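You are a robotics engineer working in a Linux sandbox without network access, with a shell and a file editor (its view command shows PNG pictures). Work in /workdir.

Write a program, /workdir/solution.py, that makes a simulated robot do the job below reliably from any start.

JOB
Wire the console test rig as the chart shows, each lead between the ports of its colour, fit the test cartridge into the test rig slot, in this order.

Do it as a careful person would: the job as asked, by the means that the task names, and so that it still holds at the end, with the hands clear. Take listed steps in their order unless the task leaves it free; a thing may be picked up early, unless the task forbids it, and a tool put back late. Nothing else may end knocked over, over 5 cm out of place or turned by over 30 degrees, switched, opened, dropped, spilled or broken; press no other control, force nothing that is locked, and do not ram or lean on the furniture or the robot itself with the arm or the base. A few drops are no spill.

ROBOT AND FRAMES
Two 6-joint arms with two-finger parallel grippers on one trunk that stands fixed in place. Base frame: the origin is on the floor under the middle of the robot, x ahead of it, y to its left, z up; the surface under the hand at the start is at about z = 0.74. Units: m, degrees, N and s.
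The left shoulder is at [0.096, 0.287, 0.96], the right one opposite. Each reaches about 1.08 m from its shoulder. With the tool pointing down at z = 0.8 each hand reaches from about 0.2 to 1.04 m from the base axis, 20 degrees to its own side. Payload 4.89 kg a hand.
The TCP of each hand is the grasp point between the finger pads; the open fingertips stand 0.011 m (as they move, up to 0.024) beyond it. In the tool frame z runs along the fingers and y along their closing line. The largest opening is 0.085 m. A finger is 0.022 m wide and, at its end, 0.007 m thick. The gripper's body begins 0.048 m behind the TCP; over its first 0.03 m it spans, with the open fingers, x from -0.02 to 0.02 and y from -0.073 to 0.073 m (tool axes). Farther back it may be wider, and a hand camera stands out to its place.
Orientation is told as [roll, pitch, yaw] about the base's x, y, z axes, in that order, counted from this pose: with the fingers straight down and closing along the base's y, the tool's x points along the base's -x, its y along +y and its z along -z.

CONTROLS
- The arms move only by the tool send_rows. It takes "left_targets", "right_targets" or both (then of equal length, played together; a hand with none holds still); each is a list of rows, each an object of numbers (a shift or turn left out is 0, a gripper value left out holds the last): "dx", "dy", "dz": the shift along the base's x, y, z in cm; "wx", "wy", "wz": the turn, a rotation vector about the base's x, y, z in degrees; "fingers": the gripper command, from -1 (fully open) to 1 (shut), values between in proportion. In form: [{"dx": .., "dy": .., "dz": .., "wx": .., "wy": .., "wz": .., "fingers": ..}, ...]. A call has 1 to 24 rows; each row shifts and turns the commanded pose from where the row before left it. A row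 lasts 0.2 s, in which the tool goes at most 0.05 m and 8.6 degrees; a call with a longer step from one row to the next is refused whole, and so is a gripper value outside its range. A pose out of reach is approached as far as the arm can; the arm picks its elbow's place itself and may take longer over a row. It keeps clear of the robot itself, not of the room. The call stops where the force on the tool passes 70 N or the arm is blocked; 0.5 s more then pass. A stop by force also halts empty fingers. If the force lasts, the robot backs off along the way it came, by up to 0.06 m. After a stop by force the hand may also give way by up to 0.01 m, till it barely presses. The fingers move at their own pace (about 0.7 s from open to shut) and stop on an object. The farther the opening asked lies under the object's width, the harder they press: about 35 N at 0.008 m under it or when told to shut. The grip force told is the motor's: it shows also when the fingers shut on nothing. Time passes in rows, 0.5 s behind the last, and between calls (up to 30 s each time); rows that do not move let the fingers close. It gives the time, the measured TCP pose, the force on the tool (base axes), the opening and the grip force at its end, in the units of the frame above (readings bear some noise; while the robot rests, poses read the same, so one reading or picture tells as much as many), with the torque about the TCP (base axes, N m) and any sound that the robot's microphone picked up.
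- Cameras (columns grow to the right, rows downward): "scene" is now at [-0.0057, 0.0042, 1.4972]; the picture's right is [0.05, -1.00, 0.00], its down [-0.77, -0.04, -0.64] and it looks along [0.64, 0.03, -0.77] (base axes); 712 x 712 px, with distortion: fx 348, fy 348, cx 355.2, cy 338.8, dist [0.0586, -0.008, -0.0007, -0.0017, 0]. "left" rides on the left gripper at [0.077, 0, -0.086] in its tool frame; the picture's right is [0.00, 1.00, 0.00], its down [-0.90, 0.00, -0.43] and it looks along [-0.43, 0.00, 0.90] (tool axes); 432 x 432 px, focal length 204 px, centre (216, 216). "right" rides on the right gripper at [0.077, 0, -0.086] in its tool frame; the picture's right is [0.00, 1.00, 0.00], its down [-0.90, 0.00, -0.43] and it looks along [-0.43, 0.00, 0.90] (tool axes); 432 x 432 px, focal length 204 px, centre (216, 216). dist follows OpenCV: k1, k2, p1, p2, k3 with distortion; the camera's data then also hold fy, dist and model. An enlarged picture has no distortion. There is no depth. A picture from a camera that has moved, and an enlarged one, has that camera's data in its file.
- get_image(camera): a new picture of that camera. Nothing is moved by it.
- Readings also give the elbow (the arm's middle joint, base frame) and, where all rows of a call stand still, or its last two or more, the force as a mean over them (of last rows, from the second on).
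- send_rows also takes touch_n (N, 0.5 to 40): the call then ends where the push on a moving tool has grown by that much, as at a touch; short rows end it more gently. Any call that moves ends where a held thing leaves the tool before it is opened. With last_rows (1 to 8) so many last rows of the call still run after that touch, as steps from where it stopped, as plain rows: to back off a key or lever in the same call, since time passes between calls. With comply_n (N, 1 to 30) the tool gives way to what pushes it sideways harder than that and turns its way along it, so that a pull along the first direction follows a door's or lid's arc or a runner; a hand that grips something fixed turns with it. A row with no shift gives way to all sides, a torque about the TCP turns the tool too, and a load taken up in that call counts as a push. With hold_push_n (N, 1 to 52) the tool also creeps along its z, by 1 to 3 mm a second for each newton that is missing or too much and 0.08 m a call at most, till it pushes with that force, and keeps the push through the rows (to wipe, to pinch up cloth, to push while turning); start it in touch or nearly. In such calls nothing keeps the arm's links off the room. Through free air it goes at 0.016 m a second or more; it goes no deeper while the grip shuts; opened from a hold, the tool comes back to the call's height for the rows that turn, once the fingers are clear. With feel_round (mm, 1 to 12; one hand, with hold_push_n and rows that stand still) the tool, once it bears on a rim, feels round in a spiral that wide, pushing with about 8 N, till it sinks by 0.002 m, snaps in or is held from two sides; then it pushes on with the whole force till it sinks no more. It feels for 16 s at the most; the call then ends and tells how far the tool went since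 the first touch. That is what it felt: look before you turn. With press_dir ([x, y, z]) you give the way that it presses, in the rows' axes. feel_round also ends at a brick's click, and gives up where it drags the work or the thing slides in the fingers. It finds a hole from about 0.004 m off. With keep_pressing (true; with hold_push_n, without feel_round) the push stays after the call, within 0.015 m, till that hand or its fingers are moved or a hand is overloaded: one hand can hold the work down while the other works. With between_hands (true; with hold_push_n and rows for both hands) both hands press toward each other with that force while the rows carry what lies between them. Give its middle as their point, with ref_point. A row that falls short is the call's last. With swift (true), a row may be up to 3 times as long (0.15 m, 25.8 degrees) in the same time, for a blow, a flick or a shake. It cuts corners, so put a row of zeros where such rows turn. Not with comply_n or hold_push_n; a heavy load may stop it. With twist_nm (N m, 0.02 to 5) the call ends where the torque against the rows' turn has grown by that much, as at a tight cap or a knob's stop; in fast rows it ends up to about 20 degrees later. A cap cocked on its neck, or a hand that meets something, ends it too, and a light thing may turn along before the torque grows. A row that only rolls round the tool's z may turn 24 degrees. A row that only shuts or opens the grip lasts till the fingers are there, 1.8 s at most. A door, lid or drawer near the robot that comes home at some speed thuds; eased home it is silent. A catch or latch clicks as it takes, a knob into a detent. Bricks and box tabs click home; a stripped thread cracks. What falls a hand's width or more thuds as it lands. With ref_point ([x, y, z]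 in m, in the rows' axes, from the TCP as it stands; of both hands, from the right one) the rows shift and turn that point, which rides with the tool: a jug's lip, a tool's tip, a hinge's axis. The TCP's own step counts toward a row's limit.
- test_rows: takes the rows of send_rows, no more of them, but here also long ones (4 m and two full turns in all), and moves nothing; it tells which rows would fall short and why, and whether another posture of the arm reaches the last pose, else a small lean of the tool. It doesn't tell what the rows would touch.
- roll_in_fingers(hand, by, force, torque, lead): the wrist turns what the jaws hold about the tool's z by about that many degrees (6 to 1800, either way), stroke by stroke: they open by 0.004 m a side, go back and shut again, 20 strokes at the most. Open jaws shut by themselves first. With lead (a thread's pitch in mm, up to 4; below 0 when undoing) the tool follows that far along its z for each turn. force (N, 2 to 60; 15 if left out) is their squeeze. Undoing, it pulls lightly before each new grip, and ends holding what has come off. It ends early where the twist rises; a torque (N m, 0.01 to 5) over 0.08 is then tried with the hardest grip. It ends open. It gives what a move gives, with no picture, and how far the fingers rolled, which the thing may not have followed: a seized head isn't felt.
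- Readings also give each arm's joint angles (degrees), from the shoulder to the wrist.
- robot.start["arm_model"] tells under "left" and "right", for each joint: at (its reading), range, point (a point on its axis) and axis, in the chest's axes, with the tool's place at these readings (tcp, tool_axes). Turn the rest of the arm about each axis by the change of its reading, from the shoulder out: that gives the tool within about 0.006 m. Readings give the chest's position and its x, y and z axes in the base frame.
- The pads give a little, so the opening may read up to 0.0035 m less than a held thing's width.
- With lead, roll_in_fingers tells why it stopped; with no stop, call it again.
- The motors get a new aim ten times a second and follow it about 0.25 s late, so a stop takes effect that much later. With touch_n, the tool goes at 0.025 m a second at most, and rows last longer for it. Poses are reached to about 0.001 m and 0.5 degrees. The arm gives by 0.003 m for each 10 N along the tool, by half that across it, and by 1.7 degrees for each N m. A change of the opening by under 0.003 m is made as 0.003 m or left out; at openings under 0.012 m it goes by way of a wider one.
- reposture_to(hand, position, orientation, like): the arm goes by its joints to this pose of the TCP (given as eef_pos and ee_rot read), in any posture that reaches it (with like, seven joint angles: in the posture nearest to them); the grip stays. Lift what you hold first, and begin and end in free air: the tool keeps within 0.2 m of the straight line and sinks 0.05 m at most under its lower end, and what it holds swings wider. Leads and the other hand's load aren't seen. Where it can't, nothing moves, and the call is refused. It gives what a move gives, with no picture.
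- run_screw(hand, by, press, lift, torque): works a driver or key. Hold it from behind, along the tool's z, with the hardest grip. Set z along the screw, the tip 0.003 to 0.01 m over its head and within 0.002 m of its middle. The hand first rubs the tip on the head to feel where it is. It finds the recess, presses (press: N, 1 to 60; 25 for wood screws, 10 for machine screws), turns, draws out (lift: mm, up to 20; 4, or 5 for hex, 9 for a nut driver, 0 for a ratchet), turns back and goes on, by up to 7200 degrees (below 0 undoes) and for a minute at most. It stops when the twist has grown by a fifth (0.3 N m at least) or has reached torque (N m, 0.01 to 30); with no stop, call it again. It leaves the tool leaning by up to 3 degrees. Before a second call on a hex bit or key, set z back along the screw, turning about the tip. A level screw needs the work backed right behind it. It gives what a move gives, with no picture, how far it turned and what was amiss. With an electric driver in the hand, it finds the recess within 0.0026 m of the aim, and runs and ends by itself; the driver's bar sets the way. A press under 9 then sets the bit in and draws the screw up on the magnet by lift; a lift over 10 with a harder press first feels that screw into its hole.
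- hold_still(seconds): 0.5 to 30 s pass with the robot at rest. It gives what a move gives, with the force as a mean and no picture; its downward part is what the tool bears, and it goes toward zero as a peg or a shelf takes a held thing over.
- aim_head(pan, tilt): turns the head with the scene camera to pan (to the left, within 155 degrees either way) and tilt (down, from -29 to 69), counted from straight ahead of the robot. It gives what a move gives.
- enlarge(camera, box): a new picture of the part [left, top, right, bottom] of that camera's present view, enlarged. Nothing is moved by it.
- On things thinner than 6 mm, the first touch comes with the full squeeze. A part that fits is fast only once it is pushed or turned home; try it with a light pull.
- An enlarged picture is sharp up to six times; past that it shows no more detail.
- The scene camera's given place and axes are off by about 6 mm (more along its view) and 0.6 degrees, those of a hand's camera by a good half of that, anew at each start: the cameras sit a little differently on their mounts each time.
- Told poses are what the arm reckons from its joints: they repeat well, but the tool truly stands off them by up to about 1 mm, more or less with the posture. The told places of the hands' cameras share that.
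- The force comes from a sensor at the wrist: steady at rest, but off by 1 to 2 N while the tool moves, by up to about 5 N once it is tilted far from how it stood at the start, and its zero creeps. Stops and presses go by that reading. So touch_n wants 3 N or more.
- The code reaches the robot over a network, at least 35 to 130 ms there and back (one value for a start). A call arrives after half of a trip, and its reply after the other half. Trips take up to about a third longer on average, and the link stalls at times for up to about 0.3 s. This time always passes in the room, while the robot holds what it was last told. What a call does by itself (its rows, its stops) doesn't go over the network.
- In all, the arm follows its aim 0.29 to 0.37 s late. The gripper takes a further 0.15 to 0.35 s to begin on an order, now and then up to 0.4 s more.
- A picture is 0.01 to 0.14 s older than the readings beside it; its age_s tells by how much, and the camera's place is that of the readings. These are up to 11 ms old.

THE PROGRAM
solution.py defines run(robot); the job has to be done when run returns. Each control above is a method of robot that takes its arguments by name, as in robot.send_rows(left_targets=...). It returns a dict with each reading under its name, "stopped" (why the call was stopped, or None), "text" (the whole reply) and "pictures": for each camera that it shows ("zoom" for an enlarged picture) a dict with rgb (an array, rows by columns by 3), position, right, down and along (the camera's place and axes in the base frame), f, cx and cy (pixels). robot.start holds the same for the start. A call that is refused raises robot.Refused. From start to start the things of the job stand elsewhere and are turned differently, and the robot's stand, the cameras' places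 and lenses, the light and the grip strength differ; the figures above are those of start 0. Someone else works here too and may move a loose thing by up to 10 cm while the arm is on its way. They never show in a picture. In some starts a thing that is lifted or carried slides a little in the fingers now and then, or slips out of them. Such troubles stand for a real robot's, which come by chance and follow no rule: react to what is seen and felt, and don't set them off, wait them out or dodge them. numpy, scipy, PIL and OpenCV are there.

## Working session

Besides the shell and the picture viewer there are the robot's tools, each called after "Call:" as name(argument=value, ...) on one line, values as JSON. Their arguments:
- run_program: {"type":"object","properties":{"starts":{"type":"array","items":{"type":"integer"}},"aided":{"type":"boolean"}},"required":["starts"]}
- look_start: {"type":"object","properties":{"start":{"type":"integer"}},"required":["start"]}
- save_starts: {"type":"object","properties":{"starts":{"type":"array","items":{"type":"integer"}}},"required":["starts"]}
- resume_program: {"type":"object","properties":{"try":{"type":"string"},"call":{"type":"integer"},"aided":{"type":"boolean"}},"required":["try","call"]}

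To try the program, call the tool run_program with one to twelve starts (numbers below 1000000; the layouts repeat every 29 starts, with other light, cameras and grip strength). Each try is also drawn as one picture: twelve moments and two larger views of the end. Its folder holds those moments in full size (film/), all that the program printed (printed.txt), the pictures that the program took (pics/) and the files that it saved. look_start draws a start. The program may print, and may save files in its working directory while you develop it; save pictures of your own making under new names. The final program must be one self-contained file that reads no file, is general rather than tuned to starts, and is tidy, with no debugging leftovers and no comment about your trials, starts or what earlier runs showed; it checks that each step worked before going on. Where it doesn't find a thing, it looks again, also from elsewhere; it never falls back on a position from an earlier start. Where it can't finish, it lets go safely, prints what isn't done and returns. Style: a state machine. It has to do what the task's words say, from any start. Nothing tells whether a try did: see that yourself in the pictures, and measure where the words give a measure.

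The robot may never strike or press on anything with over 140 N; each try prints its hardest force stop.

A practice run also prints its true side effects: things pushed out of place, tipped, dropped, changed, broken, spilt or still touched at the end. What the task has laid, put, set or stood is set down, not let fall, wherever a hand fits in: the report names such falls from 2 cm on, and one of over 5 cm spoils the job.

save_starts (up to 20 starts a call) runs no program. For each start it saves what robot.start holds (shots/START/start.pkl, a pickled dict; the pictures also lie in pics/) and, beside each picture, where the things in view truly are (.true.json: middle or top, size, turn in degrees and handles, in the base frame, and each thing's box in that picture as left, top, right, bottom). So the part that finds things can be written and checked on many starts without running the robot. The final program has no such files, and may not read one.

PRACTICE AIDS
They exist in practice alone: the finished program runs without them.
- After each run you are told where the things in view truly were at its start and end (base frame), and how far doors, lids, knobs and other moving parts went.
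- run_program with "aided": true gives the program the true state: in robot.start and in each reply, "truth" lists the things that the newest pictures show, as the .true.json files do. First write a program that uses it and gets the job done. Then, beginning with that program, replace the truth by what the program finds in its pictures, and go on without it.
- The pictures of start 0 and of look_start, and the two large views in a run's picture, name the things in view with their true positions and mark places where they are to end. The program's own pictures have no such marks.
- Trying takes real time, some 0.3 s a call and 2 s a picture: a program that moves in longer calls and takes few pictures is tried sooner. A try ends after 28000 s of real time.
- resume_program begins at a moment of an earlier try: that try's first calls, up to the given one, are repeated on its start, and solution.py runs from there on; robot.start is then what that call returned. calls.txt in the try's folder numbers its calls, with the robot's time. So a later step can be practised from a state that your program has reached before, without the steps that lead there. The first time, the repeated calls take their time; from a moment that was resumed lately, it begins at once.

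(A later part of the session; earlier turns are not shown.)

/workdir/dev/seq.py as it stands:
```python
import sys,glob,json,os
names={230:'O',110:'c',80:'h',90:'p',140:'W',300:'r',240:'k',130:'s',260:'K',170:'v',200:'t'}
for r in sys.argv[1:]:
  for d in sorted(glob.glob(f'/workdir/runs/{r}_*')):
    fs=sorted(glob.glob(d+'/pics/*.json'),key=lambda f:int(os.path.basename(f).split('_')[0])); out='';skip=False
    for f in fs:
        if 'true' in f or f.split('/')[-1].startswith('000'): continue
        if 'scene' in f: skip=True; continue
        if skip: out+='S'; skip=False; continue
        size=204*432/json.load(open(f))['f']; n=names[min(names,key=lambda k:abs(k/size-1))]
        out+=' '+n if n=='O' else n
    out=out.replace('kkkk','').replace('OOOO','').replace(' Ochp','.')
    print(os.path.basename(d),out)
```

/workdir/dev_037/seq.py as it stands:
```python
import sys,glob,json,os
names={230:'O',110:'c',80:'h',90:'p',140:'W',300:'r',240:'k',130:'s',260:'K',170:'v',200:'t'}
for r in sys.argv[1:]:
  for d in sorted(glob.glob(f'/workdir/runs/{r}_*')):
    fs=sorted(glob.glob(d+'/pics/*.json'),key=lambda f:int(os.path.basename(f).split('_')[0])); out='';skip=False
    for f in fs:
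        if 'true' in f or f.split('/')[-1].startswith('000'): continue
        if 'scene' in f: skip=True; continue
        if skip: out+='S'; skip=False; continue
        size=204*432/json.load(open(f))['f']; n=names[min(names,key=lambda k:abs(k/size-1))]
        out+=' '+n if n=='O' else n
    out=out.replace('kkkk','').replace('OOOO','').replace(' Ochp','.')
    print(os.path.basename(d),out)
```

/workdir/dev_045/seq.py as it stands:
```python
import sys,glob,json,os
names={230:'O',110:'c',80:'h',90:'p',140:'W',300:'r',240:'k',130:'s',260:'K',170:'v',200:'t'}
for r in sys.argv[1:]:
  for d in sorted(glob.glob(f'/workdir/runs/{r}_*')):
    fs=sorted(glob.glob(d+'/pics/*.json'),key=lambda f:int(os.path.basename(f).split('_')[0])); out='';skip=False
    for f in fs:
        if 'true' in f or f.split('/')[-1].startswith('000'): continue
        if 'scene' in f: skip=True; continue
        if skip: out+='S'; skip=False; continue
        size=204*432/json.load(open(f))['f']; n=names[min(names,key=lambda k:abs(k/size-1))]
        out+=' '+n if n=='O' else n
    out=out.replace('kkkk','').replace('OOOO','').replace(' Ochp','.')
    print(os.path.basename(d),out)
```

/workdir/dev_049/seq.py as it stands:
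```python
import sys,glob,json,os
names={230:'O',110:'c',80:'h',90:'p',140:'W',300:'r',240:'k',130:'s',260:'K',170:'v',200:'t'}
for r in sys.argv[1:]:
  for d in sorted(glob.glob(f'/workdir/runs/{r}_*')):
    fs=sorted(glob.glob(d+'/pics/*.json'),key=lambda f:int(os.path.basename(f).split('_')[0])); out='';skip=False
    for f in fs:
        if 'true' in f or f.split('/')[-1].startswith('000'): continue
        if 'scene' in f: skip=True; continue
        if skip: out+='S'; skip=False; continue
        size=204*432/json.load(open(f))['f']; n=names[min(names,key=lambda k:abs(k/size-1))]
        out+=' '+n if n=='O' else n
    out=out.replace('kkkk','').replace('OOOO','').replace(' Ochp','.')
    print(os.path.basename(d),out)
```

Call:
run_program(starts=[778,779,780,781,782,783,784,785,786,787,788,789])

```text
start 778: the program ran to its end; ended at 510 s after 292 calls; force stops 0; side effects: none; picture: runs/050_start778/film.png
truly, at the start (base frame, m): patch lead middle [0.514, 0.382, 0.743]; power plug middle [0.607, 0.401, 0.746], turned -91.0 degrees; power plug middle [0.607, 0.359, 0.746], turned -91.0 degrees; patch lead middle [0.506, 0.451, 0.743]; phono plug middle [0.598, 0.472, 0.746], turned -90.0 degrees; phono plug middle [0.598, 0.43, 0.746], turned -90.0 degrees; patch lead middle [0.775, 0.351, 0.743]; phono plug middle [0.868, 0.363, 0.746], turned -92.0 degrees; phono plug middle [0.866, 0.321, 0.746], turned -92.0 degrees; patch lead middle [0.506, -0.58, 0.748]; phono plug middle [0.597, -0.576, 0.746], turned -95.0 degrees; phono plug middle [0.594, -0.618, 0.746], turned -95.0 degrees; patch lead middle [0.434, -0.587, 0.743]; monitor plug middle [0.529, -0.565, 0.746], turned -89.0 degrees; monitor plug middle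 [0.53, -0.607, 0.746], turned -89.0 degrees; test cartridge middle [0.663, 0.296, 0.785], turned -2.0 degrees
truly, at the end (base frame, m): patch lead middle [0.526, 0.159, 0.763]; power plug middle [0.616, 0.202, 0.784], turned -92.0 degrees; power plug middle [0.613, 0.11, 0.784], turned -92.0 degrees; patch lead middle [0.539, -0.123, 0.77]; phono plug middle [0.602, -0.212, 0.784], turned -94.0 degrees; phono plug middle [0.608, -0.04, 0.784], turned -90.0 degrees; patch lead middle [0.53, -0.032, 0.763]; phono plug middle [0.611, 0.05, 0.784], turned -91.0 degrees; phono plug middle [0.605, -0.122, 0.784], turned -93.0 degrees; patch lead middle [0.574, -0.067, 0.767]; phono plug middle [0.603, -0.167, 0.784], turned -93.0 degrees; phono plug middle [0.609, 0.006, 0.784], turned -94.0 degrees; patch lead middle [0.511, -0.319, 0.763]; monitor plug middle [0.602, -0.267, 0.784], turned -92.0 degrees; monitor plug middle [0.598, -0.379, 0.784], turned -92.0 degrees; test cartridge middle [0.679, 0.033, 0.847], turned -92.0 degrees
Done: the rig is wired and the cartridge is fitted.

start 779: the program ran to its end; ended at 565 s after 314 calls; force stops 0; side effects: none; picture: runs/050_start779/film.png
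truly, at the start (base frame, m): patch lead middle [0.472, 0.437, 0.743]; power plug middle [0.556, 0.482, 0.746], turned -75.0 degrees; power plug middle [0.567, 0.442, 0.746], turned -75.0 degrees; patch lead middle [0.553, 0.561, 0.743]; phono plug middle [0.647, 0.575, 0.746], turned -94.0 degrees; phono plug middle [0.644, 0.533, 0.746], turned -94.0 degrees; patch lead middle [0.854, 0.432, 0.743]; phono plug middle [0.944, 0.404, 0.746], turned -120.0 degrees; phono plug middle [0.923, 0.367, 0.746], turned -120.0 degrees; patch lead middle [0.492, -0.494, 0.743]; phono plug middle [0.588, -0.485, 0.746], turned -97.0 degrees; phono plug middle [0.582, -0.526, 0.746], turned -97.0 degrees; patch lead middle [0.63, -0.552, 0.743]; monitor plug middle [0.723, -0.519, 0.746], turned -87.0 degrees; monitor plug middle [0.726, -0.561, 0.746], turned -87.0 degrees; test cartridge middle [0.7, 0.372, 0.785], turned -4.0 degrees
truly, at the end (base frame, m): patch lead middle [0.56, 0.239, 0.762]; power plug middle [0.651, 0.28, 0.784], turned -94.0 degrees; power plug middle [0.646, 0.188, 0.784], turned -94.0 degrees; patch lead middle [0.553, -0.043, 0.763]; phono plug middle [0.636, 0.038, 0.784], turned -93.0 degrees; phono plug middle [0.626, -0.134, 0.784], turned -94.0 degrees; patch lead middle [0.556, 0.042, 0.771]; phono plug middle [0.642, 0.128, 0.784], turned -92.0 degrees; phono plug middle [0.631, -0.044, 0.784], turned -94.0 degrees; patch lead middle [0.558, 0.01, 0.773]; phono plug middle [0.629, -0.089, 0.784], turned -95.0 degrees; phono plug middle [0.639, 0.083, 0.784], turned 87.0 degrees; patch lead middle [0.54, -0.237, 0.774]; monitor plug middle [0.618, -0.301, 0.784], turned -94.0 degrees; monitor plug middle [0.625, -0.188, 0.784], turned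 -93.0 degrees; test cartridge middle [0.71, 0.109, 0.847], turned -93.0 degrees
Done: the rig is wired and the cartridge is fitted.

start 780: the program ran to its end; ended at 521 s after 293 calls; force stops 0; side effects: none; picture: runs/050_start780/film.png
truly, at the start (base frame, m): patch lead middle [0.497, 0.442, 0.743]; power plug middle [0.593, 0.44, 0.746], turned -101.0 degrees; power plug middle [0.583, 0.403, 0.746], turned -104.0 degrees; patch lead middle [0.506, 0.505, 0.743]; phono plug middle [0.599, 0.52, 0.746], turned -92.0 degrees; phono plug middle [0.598, 0.482, 0.746], turned -95.0 degrees; patch lead middle [0.687, 0.454, 0.743]; phono plug middle [0.782, 0.446, 0.746], turned -108.0 degrees; phono plug middle [0.769, 0.406, 0.746], turned -108.0 degrees; patch lead middle [0.397, -0.489, 0.741]; phono plug middle [0.49, -0.514, 0.746], turned -117.0 degrees; phono plug middle [0.471, -0.551, 0.746], turned -117.0 degrees; patch lead middle [0.586, -0.624, 0.743]; monitor plug middle [0.682, -0.604, 0.746], turned -90.0 degrees; monitor plug middle [0.682, -0.646, 0.746], turned -90.0 degrees; test cartridge middle [0.636, 0.326, 0.785], turned 1.0 degrees
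truly, at the end (base frame, m): patch lead middle [0.507, 0.183, 0.763]; power plug middle [0.595, 0.23, 0.784], turned -89.0 degrees; power plug middle [0.597, 0.138, 0.784], turned -89.0 degrees; patch lead middle [0.523, -0.1, 0.764]; phono plug middle [0.599, -0.012, 0.784], turned -88.0 degrees; phono plug middle [0.603, -0.184, 0.784], turned -90.0 degrees; patch lead middle [0.519, -0.015, 0.771]; phono plug middle [0.598, 0.078, 0.784], turned -88.0 degrees; phono plug middle [0.601, -0.095, 0.784], turned -89.0 degrees; patch lead middle [0.522, -0.046, 0.773]; phono plug middle [0.602, -0.139, 0.784], turned -90.0 degrees; phono plug middle [0.598, 0.033, 0.784], turned 93.0 degrees; patch lead middle [0.516, -0.291, 0.78]; monitor plug middle [0.609, -0.351, 0.784], turned -89.0 degrees; monitor plug middle [0.606, -0.239, 0.784], turned 92.0 degrees; test cartridge middle [0.667, 0.065, 0.847], turned -89.0 degrees
Done: the rig is wired and the cartridge is fitted.

start 781: the program ran to its end; ended at 532 s after 305 calls; force stops 0; side effects: none; picture: runs/050_start781/film.png
truly, at the start (base frame, m): patch lead middle [0.401, 0.317, 0.742]; power plug middle [0.466, 0.387, 0.746], turned -56.0 degrees; power plug middle [0.489, 0.352, 0.746], turned -56.0 degrees; patch lead middle [0.506, 0.451, 0.743]; phono plug middle [0.598, 0.472, 0.746], turned -90.0 degrees; phono plug middle [0.598, 0.43, 0.746], turned -90.0 degrees; patch lead middle [0.733, 0.333, 0.743]; phono plug middle [0.8, 0.309, 0.746], turned -89.0 degrees; phono plug middle [0.801, 0.267, 0.746], turned -89.0 degrees; patch lead middle [0.534, -0.645, 0.743]; phono plug middle [0.624, -0.612, 0.746], turned -83.0 degrees; phono plug middle [0.629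, -0.654, 0.746], turned -83.0 degrees; patch lead middle [0.603, -0.648, 0.744]; monitor plug middle [0.693, -0.605, 0.746], turned -82.0 degrees; monitor plug middle [0.699, -0.647, 0.746], turned -82.0 degrees; test cartridge middle [0.644, 0.293, 0.785], turned -4.0 degrees
truly, at the end (base frame, m): patch lead middle [0.503, 0.161, 0.762]; power plug middle [0.595, 0.201, 0.784], turned -94.0 degrees; power plug middle [0.588, 0.109, 0.783], turned -94.0 degrees; patch lead middle [0.492, -0.121, 0.762]; phono plug middle [0.577, -0.041, 0.784], turned -93.0 degrees; phono plug middle [0.564, -0.212, 0.784], turned -95.0 degrees; patch lead middle [0.501, -0.021, 0.773]; phono plug middle [0.583, 0.049, 0.784], turned -93.0 degrees; phono plug middle [0.571, -0.123, 0.784], turned -95.0 degrees; patch lead middle [0.494, -0.072, 0.773]; phono plug middle [0.568, -0.168, 0.784], turned -95.0 degrees; phono plug middle [0.58, 0.004, 0.784], turned 87.0 degrees; patch lead middle [0.471, -0.31, 0.775]; monitor plug middle [0.555, -0.379, 0.784], turned -94.0 degrees; monitor plug middle [0.563, -0.267, 0.784], turned 86.0 degrees; test cartridge middle [0.651, 0.03, 0.847], turned -94.0 degrees
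Done: the rig is wired and the cartridge is fitted.

start 782: the program ran to its end; ended at 524 s after 294 calls; force stops 0; side effects: none; picture: runs/050_start782/film.png
truly, at the start (base frame, m): patch lead middle [0.55, 0.623, 0.741]; power plug middle [0.641, 0.592, 0.746], turned -118.0 degrees; power plug middle [0.619, 0.557, 0.746], turned -122.0 degrees; patch lead middle [0.642, 0.65, 0.743]; phono plug middle [0.734, 0.674, 0.746], turned -88.0 degrees; phono plug middle [0.736, 0.632, 0.746], turned -88.0 degrees; patch lead middle [0.963, 0.57, 0.743]; phono plug middle [1.053, 0.601, 0.746], turned -84.0 degrees; phono plug middle [1.058, 0.559, 0.746], turned -84.0 degrees; patch lead middle [0.579, -0.422, 0.743]; phono plug middle [0.662, -0.373, 0.746], turned -72.0 degrees; phono plug middle [0.675, -0.413, 0.746], turned -72.0 degrees; patch lead middle [0.765, -0.445, 0.743]; monitor plug middle [0.858, -0.413, 0.746], turned -83.0 degrees; monitor plug middle [0.863, -0.454, 0.746], turned -83.0 degrees; test cartridge middle [0.792, 0.497, 0.785], turned -1.0 degrees
truly, at the end (base frame, m): patch lead middle [0.659, 0.357, 0.762]; power plug middle [0.748, 0.402, 0.784], turned -91.0 degrees; power plug middle [0.747, 0.31, 0.784], turned -90.0 degrees; patch lead middle [0.666, 0.074, 0.764]; phono plug middle [0.745, 0.16, 0.784], turned -90.0 degrees; phono plug middle [0.744, -0.012, 0.784], turned -91.0 degrees; patch lead middle [0.665, 0.164, 0.768]; phono plug middle [0.746, 0.25, 0.784], turned -90.0 degrees; phono plug middle [0.744, 0.077, 0.784], turned -91.0 degrees; patch lead middle [0.706, 0.114, 0.789]; phono plug middle [0.744, 0.032, 0.783], turned -90.0 degrees; phono plug middle [0.746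, 0.205, 0.784], turned -91.0 degrees; patch lead middle [0.655, -0.116, 0.778]; monitor plug middle [0.744, -0.18, 0.784], turned -91.0 degrees; monitor plug middle [0.746, -0.067, 0.784], turned 90.0 degrees; test cartridge middle [0.814, 0.235, 0.847], turned -90.0 degrees
Done: the rig is wired and the cartridge is fitted.

start 783: the program ran to its end; ended at 616 s after 353 calls; force stops 0; side effects: none; picture: runs/050_start783/film.png
truly, at the start (base frame, m): patch lead middle [0.655, 0.533, 0.743]; power plug middle [0.749, 0.554, 0.746], turned -90.0 degrees; power plug middle [0.749, 0.512, 0.746], turned -90.0 degrees; patch lead middle [0.656, 0.601, 0.743]; phono plug middle [0.748, 0.622, 0.746], turned -90.0 degrees; phono plug middle [0.748, 0.58, 0.746], turned -90.0 degrees; patch lead middle [0.795, 0.581, 0.746]; phono plug middle [0.848, 0.573, 0.746], turned -125.0 degrees; phono plug middle [0.824, 0.539, 0.746], turned -125.0 degrees; patch lead middle [0.583, -0.475, 0.743]; phono plug middle [0.659, -0.417, 0.746], turned -65.0 degrees; phono plug middle [0.677, -0.455, 0.746], turned -65.0 degrees; patch lead middle [0.756, -0.552, 0.743]; monitor plug middle [0.84, -0.502, 0.746], turned -72.0 degrees; monitor plug middle [0.854, -0.542, 0.746], turned -72.0 degrees; test cartridge middle [0.818, 0.417, 0.785], turned -1.0 degrees
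truly, at the end (base frame, m): patch lead middle [0.685, 0.278, 0.762]; power plug middle [0.774, 0.323, 0.784], turned -91.0 degrees; power plug middle [0.773, 0.231, 0.784], turned -91.0 degrees; patch lead middle [0.736, -0.002, 0.759]; phono plug middle [0.769, -0.092, 0.784], turned -91.0 degrees; phono plug middle [0.771, 0.081, 0.783], turned -92.0 degrees; patch lead middle [0.719, 0.095, 0.796]; phono plug middle [0.77, -0.001, 0.784], turned -94.0 degrees; phono plug middle [0.772, 0.17, 0.784], turned 90.0 degrees; patch lead middle [0.727, 0.04, 0.775]; phono plug middle [0.769, -0.047, 0.784], turned -90.0 degrees; phono plug middle [0.771, 0.126, 0.784], turned -91.0 degrees; patch lead middle [0.679, -0.196, 0.78]; monitor plug middle [0.769, -0.259, 0.784], turned -91.0 degrees; monitor plug middle [0.771, -0.146, 0.784], turned 90.0 degrees; test cartridge middle [0.84, 0.155, 0.847], turned -91.0 degrees
Done: the rig is wired and the cartridge is fitted.

start 784: the program ran to its end; ended at 492 s after 290 calls; force stops 0; side effects: none; picture: runs/050_start784/film.png
truly, at the start (base frame, m): patch lead middle [0.447, 0.495, 0.743]; power plug middle [0.543, 0.497, 0.746], turned -101.0 degrees; power plug middle [0.535, 0.456, 0.746], turned -101.0 degrees; patch lead middle [0.506, 0.551, 0.743]; phono plug middle [0.598, 0.572, 0.746], turned -90.0 degrees; phono plug middle [0.598, 0.53, 0.746], turned -90.0 degrees; patch lead middle [0.758, 0.478, 0.743]; phono plug middle [0.821, 0.55, 0.746], turned -54.0 degrees; phono plug middle [0.846, 0.516, 0.746], turned -53.0 degrees; patch lead middle [0.557, -0.486, 0.743]; phono plug middle [0.651, -0.505, 0.746], turned -114.0 degrees; phono plug middle [0.634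, -0.544, 0.746], turned -114.0 degrees; patch lead middle [0.436, -0.583, 0.743]; monitor plug middle [0.531, -0.557, 0.746], turned -86.0 degrees; monitor plug middle [0.533, -0.599, 0.746], turned -86.0 degrees; test cartridge middle [0.627, 0.387, 0.785], turned -2.0 degrees
truly, at the end (base frame, m): patch lead middle [0.491, 0.249, 0.763]; power plug middle [0.581, 0.293, 0.784], turned -92.0 degrees; power plug middle [0.578, 0.201, 0.784], turned -92.0 degrees; patch lead middle [0.493, -0.033, 0.763]; phono plug middle [0.574, 0.051, 0.784], turned -91.0 degrees; phono plug middle [0.569, -0.121, 0.784], turned -93.0 degrees; patch lead middle [0.493, 0.051, 0.77]; phono plug middle [0.576, 0.141, 0.784], turned -91.0 degrees; phono plug middle [0.571, -0.032, 0.784], turned -92.0 degrees; patch lead middle [0.496, 0.019, 0.772]; phono plug middle [0.57, -0.077, 0.784], turned -92.0 degrees; phono plug middle [0.575, 0.096, 0.784], turned 89.0 degrees; patch lead middle [0.478, -0.224, 0.781]; monitor plug middle [0.567, -0.289, 0.784], turned -92.0 degrees; monitor plug middle [0.57, -0.176, 0.784], turned 89.0 degrees; test cartridge middle [0.645, 0.124, 0.847], turned -92.0 degrees
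Done: the rig is wired and the cartridge is fitted.

start 785: the program ran to its end; ended at 532 s after 295 calls; force stops 0; side effects: none; picture: runs/050_start785/film.png
truly, at the start (base frame, m): patch lead middle [0.597, 0.512, 0.743]; power plug middle [0.688, 0.541, 0.746], turned -85.0 degrees; power plug middle [0.692, 0.499, 0.746], turned -85.0 degrees; patch lead middle [0.606, 0.604, 0.743]; phono plug middle [0.698, 0.628, 0.746], turned -88.0 degrees; phono plug middle [0.7, 0.586, 0.746], turned -88.0 degrees; patch lead middle [0.896, 0.516, 0.743]; phono plug middle [0.991, 0.516, 0.746], turned -103.0 degrees; phono plug middle [0.982, 0.475, 0.746], turned -103.0 degrees; patch lead middle [0.551, -0.465, 0.743]; phono plug middle [0.644, -0.442, 0.746], turned -88.0 degrees; phono plug middle [0.645, -0.483, 0.746], turned -88.0 degrees; patch lead middle [0.713, -0.468, 0.743]; monitor plug middle [0.807, -0.444, 0.746], turned -118.0 degrees; monitor plug middle [0.787, -0.481, 0.746], turned -118.0 degrees; test cartridge middle [0.733, 0.428, 0.785], turned 0.0 degrees
truly, at the end (base frame, m): patch lead middle [0.598, 0.292, 0.776]; power plug middle [0.689, 0.241, 0.783], turned -90.0 degrees; power plug middle [0.69, 0.333, 0.784], turned 94.0 degrees; patch lead middle [0.611, 0.005, 0.762]; phono plug middle [0.689, 0.091, 0.784], turned -90.0 degrees; phono plug middle [0.688, -0.082, 0.784], turned -91.0 degrees; patch lead middle [0.609, 0.094, 0.767]; phono plug middle [0.689, 0.181, 0.784], turned -90.0 degrees; phono plug middle [0.688, 0.008, 0.784], turned -91.0 degrees; patch lead middle [0.651, 0.051, 0.778]; phono plug middle [0.688, -0.037, 0.784], turned -90.0 degrees; phono plug middle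 [0.689, 0.136, 0.784], turned -92.0 degrees; patch lead middle [0.606, -0.213, 0.764]; monitor plug middle [0.69, -0.136, 0.784], turned -90.0 degrees; monitor plug middle [0.69, -0.249, 0.784], turned -91.0 degrees; test cartridge middle [0.758, 0.166, 0.847], turned -90.0 degrees
Done: the rig is wired and the cartridge is fitted.

start 786: the program ran to its end; ended at 510 s after 293 calls; force stops 0; side effects: none; picture: runs/050_start786/film.png
truly, at the start (base frame, m): patch lead middle [0.438, 0.438, 0.743]; power plug middle [0.534, 0.436, 0.746], turned -104.0 degrees; power plug middle [0.524, 0.395, 0.746], turned -104.0 degrees; patch lead middle [0.497, 0.507, 0.743]; phono plug middle [0.59, 0.526, 0.746], turned -92.0 degrees; phono plug middle [0.589, 0.484, 0.746], turned -92.0 degrees; patch lead middle [0.742, 0.358, 0.746]; phono plug middle [0.793, 0.338, 0.746], turned -79.0 degrees; phono plug middle [0.8, 0.297, 0.746], turned -79.0 degrees; patch lead middle [0.485, -0.556, 0.743]; phono plug middle [0.575, -0.524, 0.746], turned -83.0 degrees; phono plug middle [0.58, -0.566, 0.746], turned -83.0 degrees; patch lead middle [0.628, -0.609, 0.743]; monitor plug middle [0.704, -0.548, 0.746], turned -64.0 degrees; monitor plug middle [0.723, -0.586, 0.746], turned -64.0 degrees; test cartridge middle [0.641, 0.339, 0.785], turned 1.0 degrees
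truly, at the end (base frame, m): patch lead middle [0.513, 0.195, 0.763]; power plug middle [0.6, 0.243, 0.784], turned -89.0 degrees; power plug middle [0.602, 0.151, 0.784], turned -89.0 degrees; patch lead middle [0.529, -0.087, 0.764]; phono plug middle [0.606, 0.001, 0.784], turned -88.0 degrees; phono plug middle [0.61, -0.171, 0.784], turned -90.0 degrees; patch lead middle [0.528, 0.012, 0.775]; phono plug middle [0.603, 0.091, 0.784], turned -87.0 degrees; phono plug middle [0.607, -0.081, 0.784], turned -89.0 degrees; patch lead middle [0.526, -0.038, 0.774]; phono plug middle [0.608, -0.126, 0.784], turned -90.0 degrees; phono plug middle [0.605, 0.046, 0.784], turned 92.0 degrees; patch lead middle [0.524, -0.278, 0.777]; monitor plug middle [0.616, -0.338, 0.784], turned -89.0 degrees; monitor plug middle [0.613, -0.226, 0.784], turned 92.0 degrees; test cartridge middle [0.673, 0.078, 0.847], turned -89.0 degrees
Done: the rig is wired and the cartridge is fitted.

start 787: the program ran to its end; ended at 568 s after 317 calls; force stops 0; side effects: none; picture: runs/050_start787/film.png
truly, at the start (base frame, m): patch lead middle [0.668, 0.413, 0.743]; power plug middle [0.761, 0.421, 0.746], turned -99.0 degrees; power plug middle [0.761, 0.394, 0.746], turned -90.0 degrees; patch lead middle [0.663, 0.501, 0.743]; phono plug middle [0.755, 0.523, 0.746], turned -90.0 degrees; phono plug middle [0.756, 0.481, 0.746], turned -90.0 degrees; patch lead middle [0.77, 0.467, 0.743]; phono plug middle [0.863, 0.489, 0.746], turned -89.0 degrees; phono plug middle [0.863, 0.447, 0.746], turned -89.0 degrees; patch lead middle [0.597, -0.584, 0.743]; phono plug middle [0.674, -0.528, 0.746], turned -67.0 degrees; phono plug middle [0.691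, -0.567, 0.746], turned -67.0 degrees; patch lead middle [0.725, -0.596, 0.743]; monitor plug middle [0.826, -0.592, 0.746], turned -114.0 degrees; monitor plug middle [0.809, -0.63, 0.746], turned -114.0 degrees; test cartridge middle [0.778, 0.315, 0.785], turned 2.0 degrees
truly, at the end (base frame, m): patch lead middle [0.651, 0.175, 0.773]; power plug middle [0.742, 0.126, 0.784], turned -88.0 degrees; power plug middle [0.739, 0.218, 0.784], turned 92.0 degrees; patch lead middle [0.699, -0.1, 0.765]; phono plug middle [0.755, -0.196, 0.784], turned -88.0 degrees; phono plug middle [0.748, -0.023, 0.784], turned -89.0 degrees; patch lead middle [0.667, -0.028, 0.773]; phono plug middle [0.745, 0.066, 0.784], turned -87.0 degrees; phono plug middle [0.751, -0.106, 0.784], turned -88.0 degrees; patch lead middle [0.672, -0.059, 0.775]; phono plug middle [0.753, -0.151, 0.784], turned -89.0 degrees; phono plug middle [0.746, 0.021, 0.784], turned 93.0 degrees; patch lead middle [0.673, -0.3, 0.769]; monitor plug middle [0.764, -0.363, 0.784], turned -88.0 degrees; monitor plug middle [0.76, -0.25, 0.784], turned 93.0 degrees; test cartridge middle [0.814, 0.054, 0.847], turned -88.0 degrees
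Done: the rig is wired and the cartridge is fitted.

start 788: the program ran to its end; ended at 512 s after 305 calls; force stops 0; side effects: none; picture: runs/050_start788/film.png
truly, at the start (base frame, m): patch lead middle [0.498, 0.421, 0.743]; power plug middle [0.566, 0.489, 0.746], turned -58.0 degrees; power plug middle [0.588, 0.453, 0.746], turned -58.0 degrees; patch lead middle [0.456, 0.551, 0.743]; phono plug middle [0.548, 0.572, 0.746], turned -90.0 degrees; phono plug middle [0.548, 0.53, 0.746], turned -90.0 degrees; patch lead middle [0.671, 0.418, 0.743]; phono plug middle [0.753, 0.437, 0.746], turned -71.0 degrees; phono plug middle [0.767, 0.398, 0.746], turned -71.0 degrees; patch lead middle [0.402, -0.518, 0.743]; phono plug middle [0.491, -0.484, 0.746], turned -82.0 degrees; phono plug middle [0.498, -0.529, 0.747], turned -83.0 degrees; patch lead middle [0.54, -0.535, 0.743]; monitor plug middle [0.636, -0.519, 0.746], turned -92.0 degrees; monitor plug middle [0.634, -0.561, 0.746], turned -92.0 degrees; test cartridge middle [0.587, 0.363, 0.785], turned 0.0 degrees
truly, at the end (base frame, m): patch lead middle [0.494, 0.243, 0.767]; power plug middle [0.543, 0.176, 0.784], turned -90.0 degrees; power plug middle [0.543, 0.268, 0.784], turned -90.0 degrees; patch lead middle [0.477, -0.06, 0.774]; phono plug middle [0.542, -0.147, 0.784], turned -91.0 degrees; phono plug middle [0.543, 0.026, 0.784], turned -89.0 degrees; patch lead middle [0.463, 0.037, 0.775]; phono plug middle [0.543, 0.116, 0.784], turned -90.0 degrees; phono plug middle [0.542, -0.057, 0.784], turned -91.0 degrees; patch lead middle [0.462, -0.013, 0.772]; phono plug middle [0.542, -0.102, 0.784], turned -90.0 degrees; phono plug middle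 [0.543, 0.071, 0.784], turned 96.0 degrees; patch lead middle [0.455, -0.257, 0.763]; monitor plug middle [0.544, -0.201, 0.784], turned -90.0 degrees; monitor plug middle [0.544, -0.314, 0.784], turned -90.0 degrees; test cartridge middle [0.612, 0.101, 0.847], turned -90.0 degrees
Done: the rig is wired and the cartridge is fitted.

start 789: the program ran to its end; ended at 537 s after 304 calls; force stops 0; side effects: none; picture: runs/050_start789/film.png
truly, at the start (base frame, m): patch lead middle [0.49, 0.317, 0.743]; power plug middle [0.56, 0.382, 0.746], turned -60.0 degrees; power plug middle [0.581, 0.346, 0.746], turned -60.0 degrees; patch lead middle [0.415, 0.434, 0.743]; phono plug middle [0.504, 0.466, 0.746], turned -83.0 degrees; phono plug middle [0.509, 0.425, 0.746], turned -83.0 degrees; patch lead middle [0.78, 0.326, 0.743]; phono plug middle [0.874, 0.34, 0.746], turned -94.0 degrees; phono plug middle [0.871, 0.299, 0.746], turned -94.0 degrees; patch lead middle [0.557, -0.647, 0.743]; phono plug middle [0.633, -0.642, 0.746], turned -71.0 degrees; phono plug middle [0.647, -0.681, 0.746], turned -71.0 degrees; patch lead middle [0.413, -0.657, 0.742]; monitor plug middle [0.51, -0.652, 0.746], turned -99.0 degrees; monitor plug middle [0.504, -0.694, 0.746], turned -99.0 degrees; test cartridge middle [0.647, 0.269, 0.785], turned -3.0 degrees
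truly, at the end (base frame, m): patch lead middle [0.509, 0.134, 0.762]; power plug middle [0.6, 0.176, 0.784], turned -93.0 degrees; power plug middle [0.595, 0.084, 0.783], turned -93.0 degrees; patch lead middle [0.505, -0.148, 0.764]; phono plug middle [0.587, -0.066, 0.784], turned -92.0 degrees; phono plug middle [0.579, -0.238, 0.784], turned -94.0 degrees; patch lead middle [0.506, -0.058, 0.773]; phono plug middle [0.592, 0.024, 0.783], turned -91.0 degrees; phono plug middle [0.583, -0.148, 0.784], turned -94.0 degrees; patch lead middle [0.515, -0.106, 0.778]; phono plug middle [0.581, -0.193, 0.783], turned -93.0 degrees; phono plug middle [0.59, -0.02, 0.783], turned 88.0 degrees; patch lead middle [0.487, -0.345, 0.763]; monitor plug middle [0.579, -0.292, 0.784], turned -93.0 degrees; monitor plug middle [0.573, -0.405, 0.784], turned -93.0 degrees; test cartridge middle [0.66, 0.006, 0.847], turned -93.0 degrees
Done: the rig is wired and the cartridge is fitted.
```

```bash
cd /workdir && python3 dev/seq.py 050 | cut -c1-220; cat runs/050_start*/printed.txt | sort | uniq -c
```

```text
050_start778 SrrSSS O..........WWWWWKvvts
050_start779 SrrSSS..hphp........WWWWWKvvts
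050_start780 SrrSSS..........WWWWWKvvts
050_start781 SrrSSS........hp..WWWWWKvvts
050_start782 SrrSSS..........WWWWWKvvts
050_start783 SrrSSS..... Ohp.. OSSS Ohp OSSS...WWWWWKvvts
050_start784 SrrSSS..........WWWWWKvvts
050_start785 SrrSSS....... O...WWWWWKvvts
050_start786 SrrSSS..........WWWWWKvvts
050_start787 SrrSSS... Ohp.......WWWWWKvvts
050_start788 SrrSSS O..hp...... Oc..WWWWWKvvts
050_start789 SrrSSS...hp.......WWWWWKvvts
     12 Done: the rig is wired and the cartridge is fitted.
```

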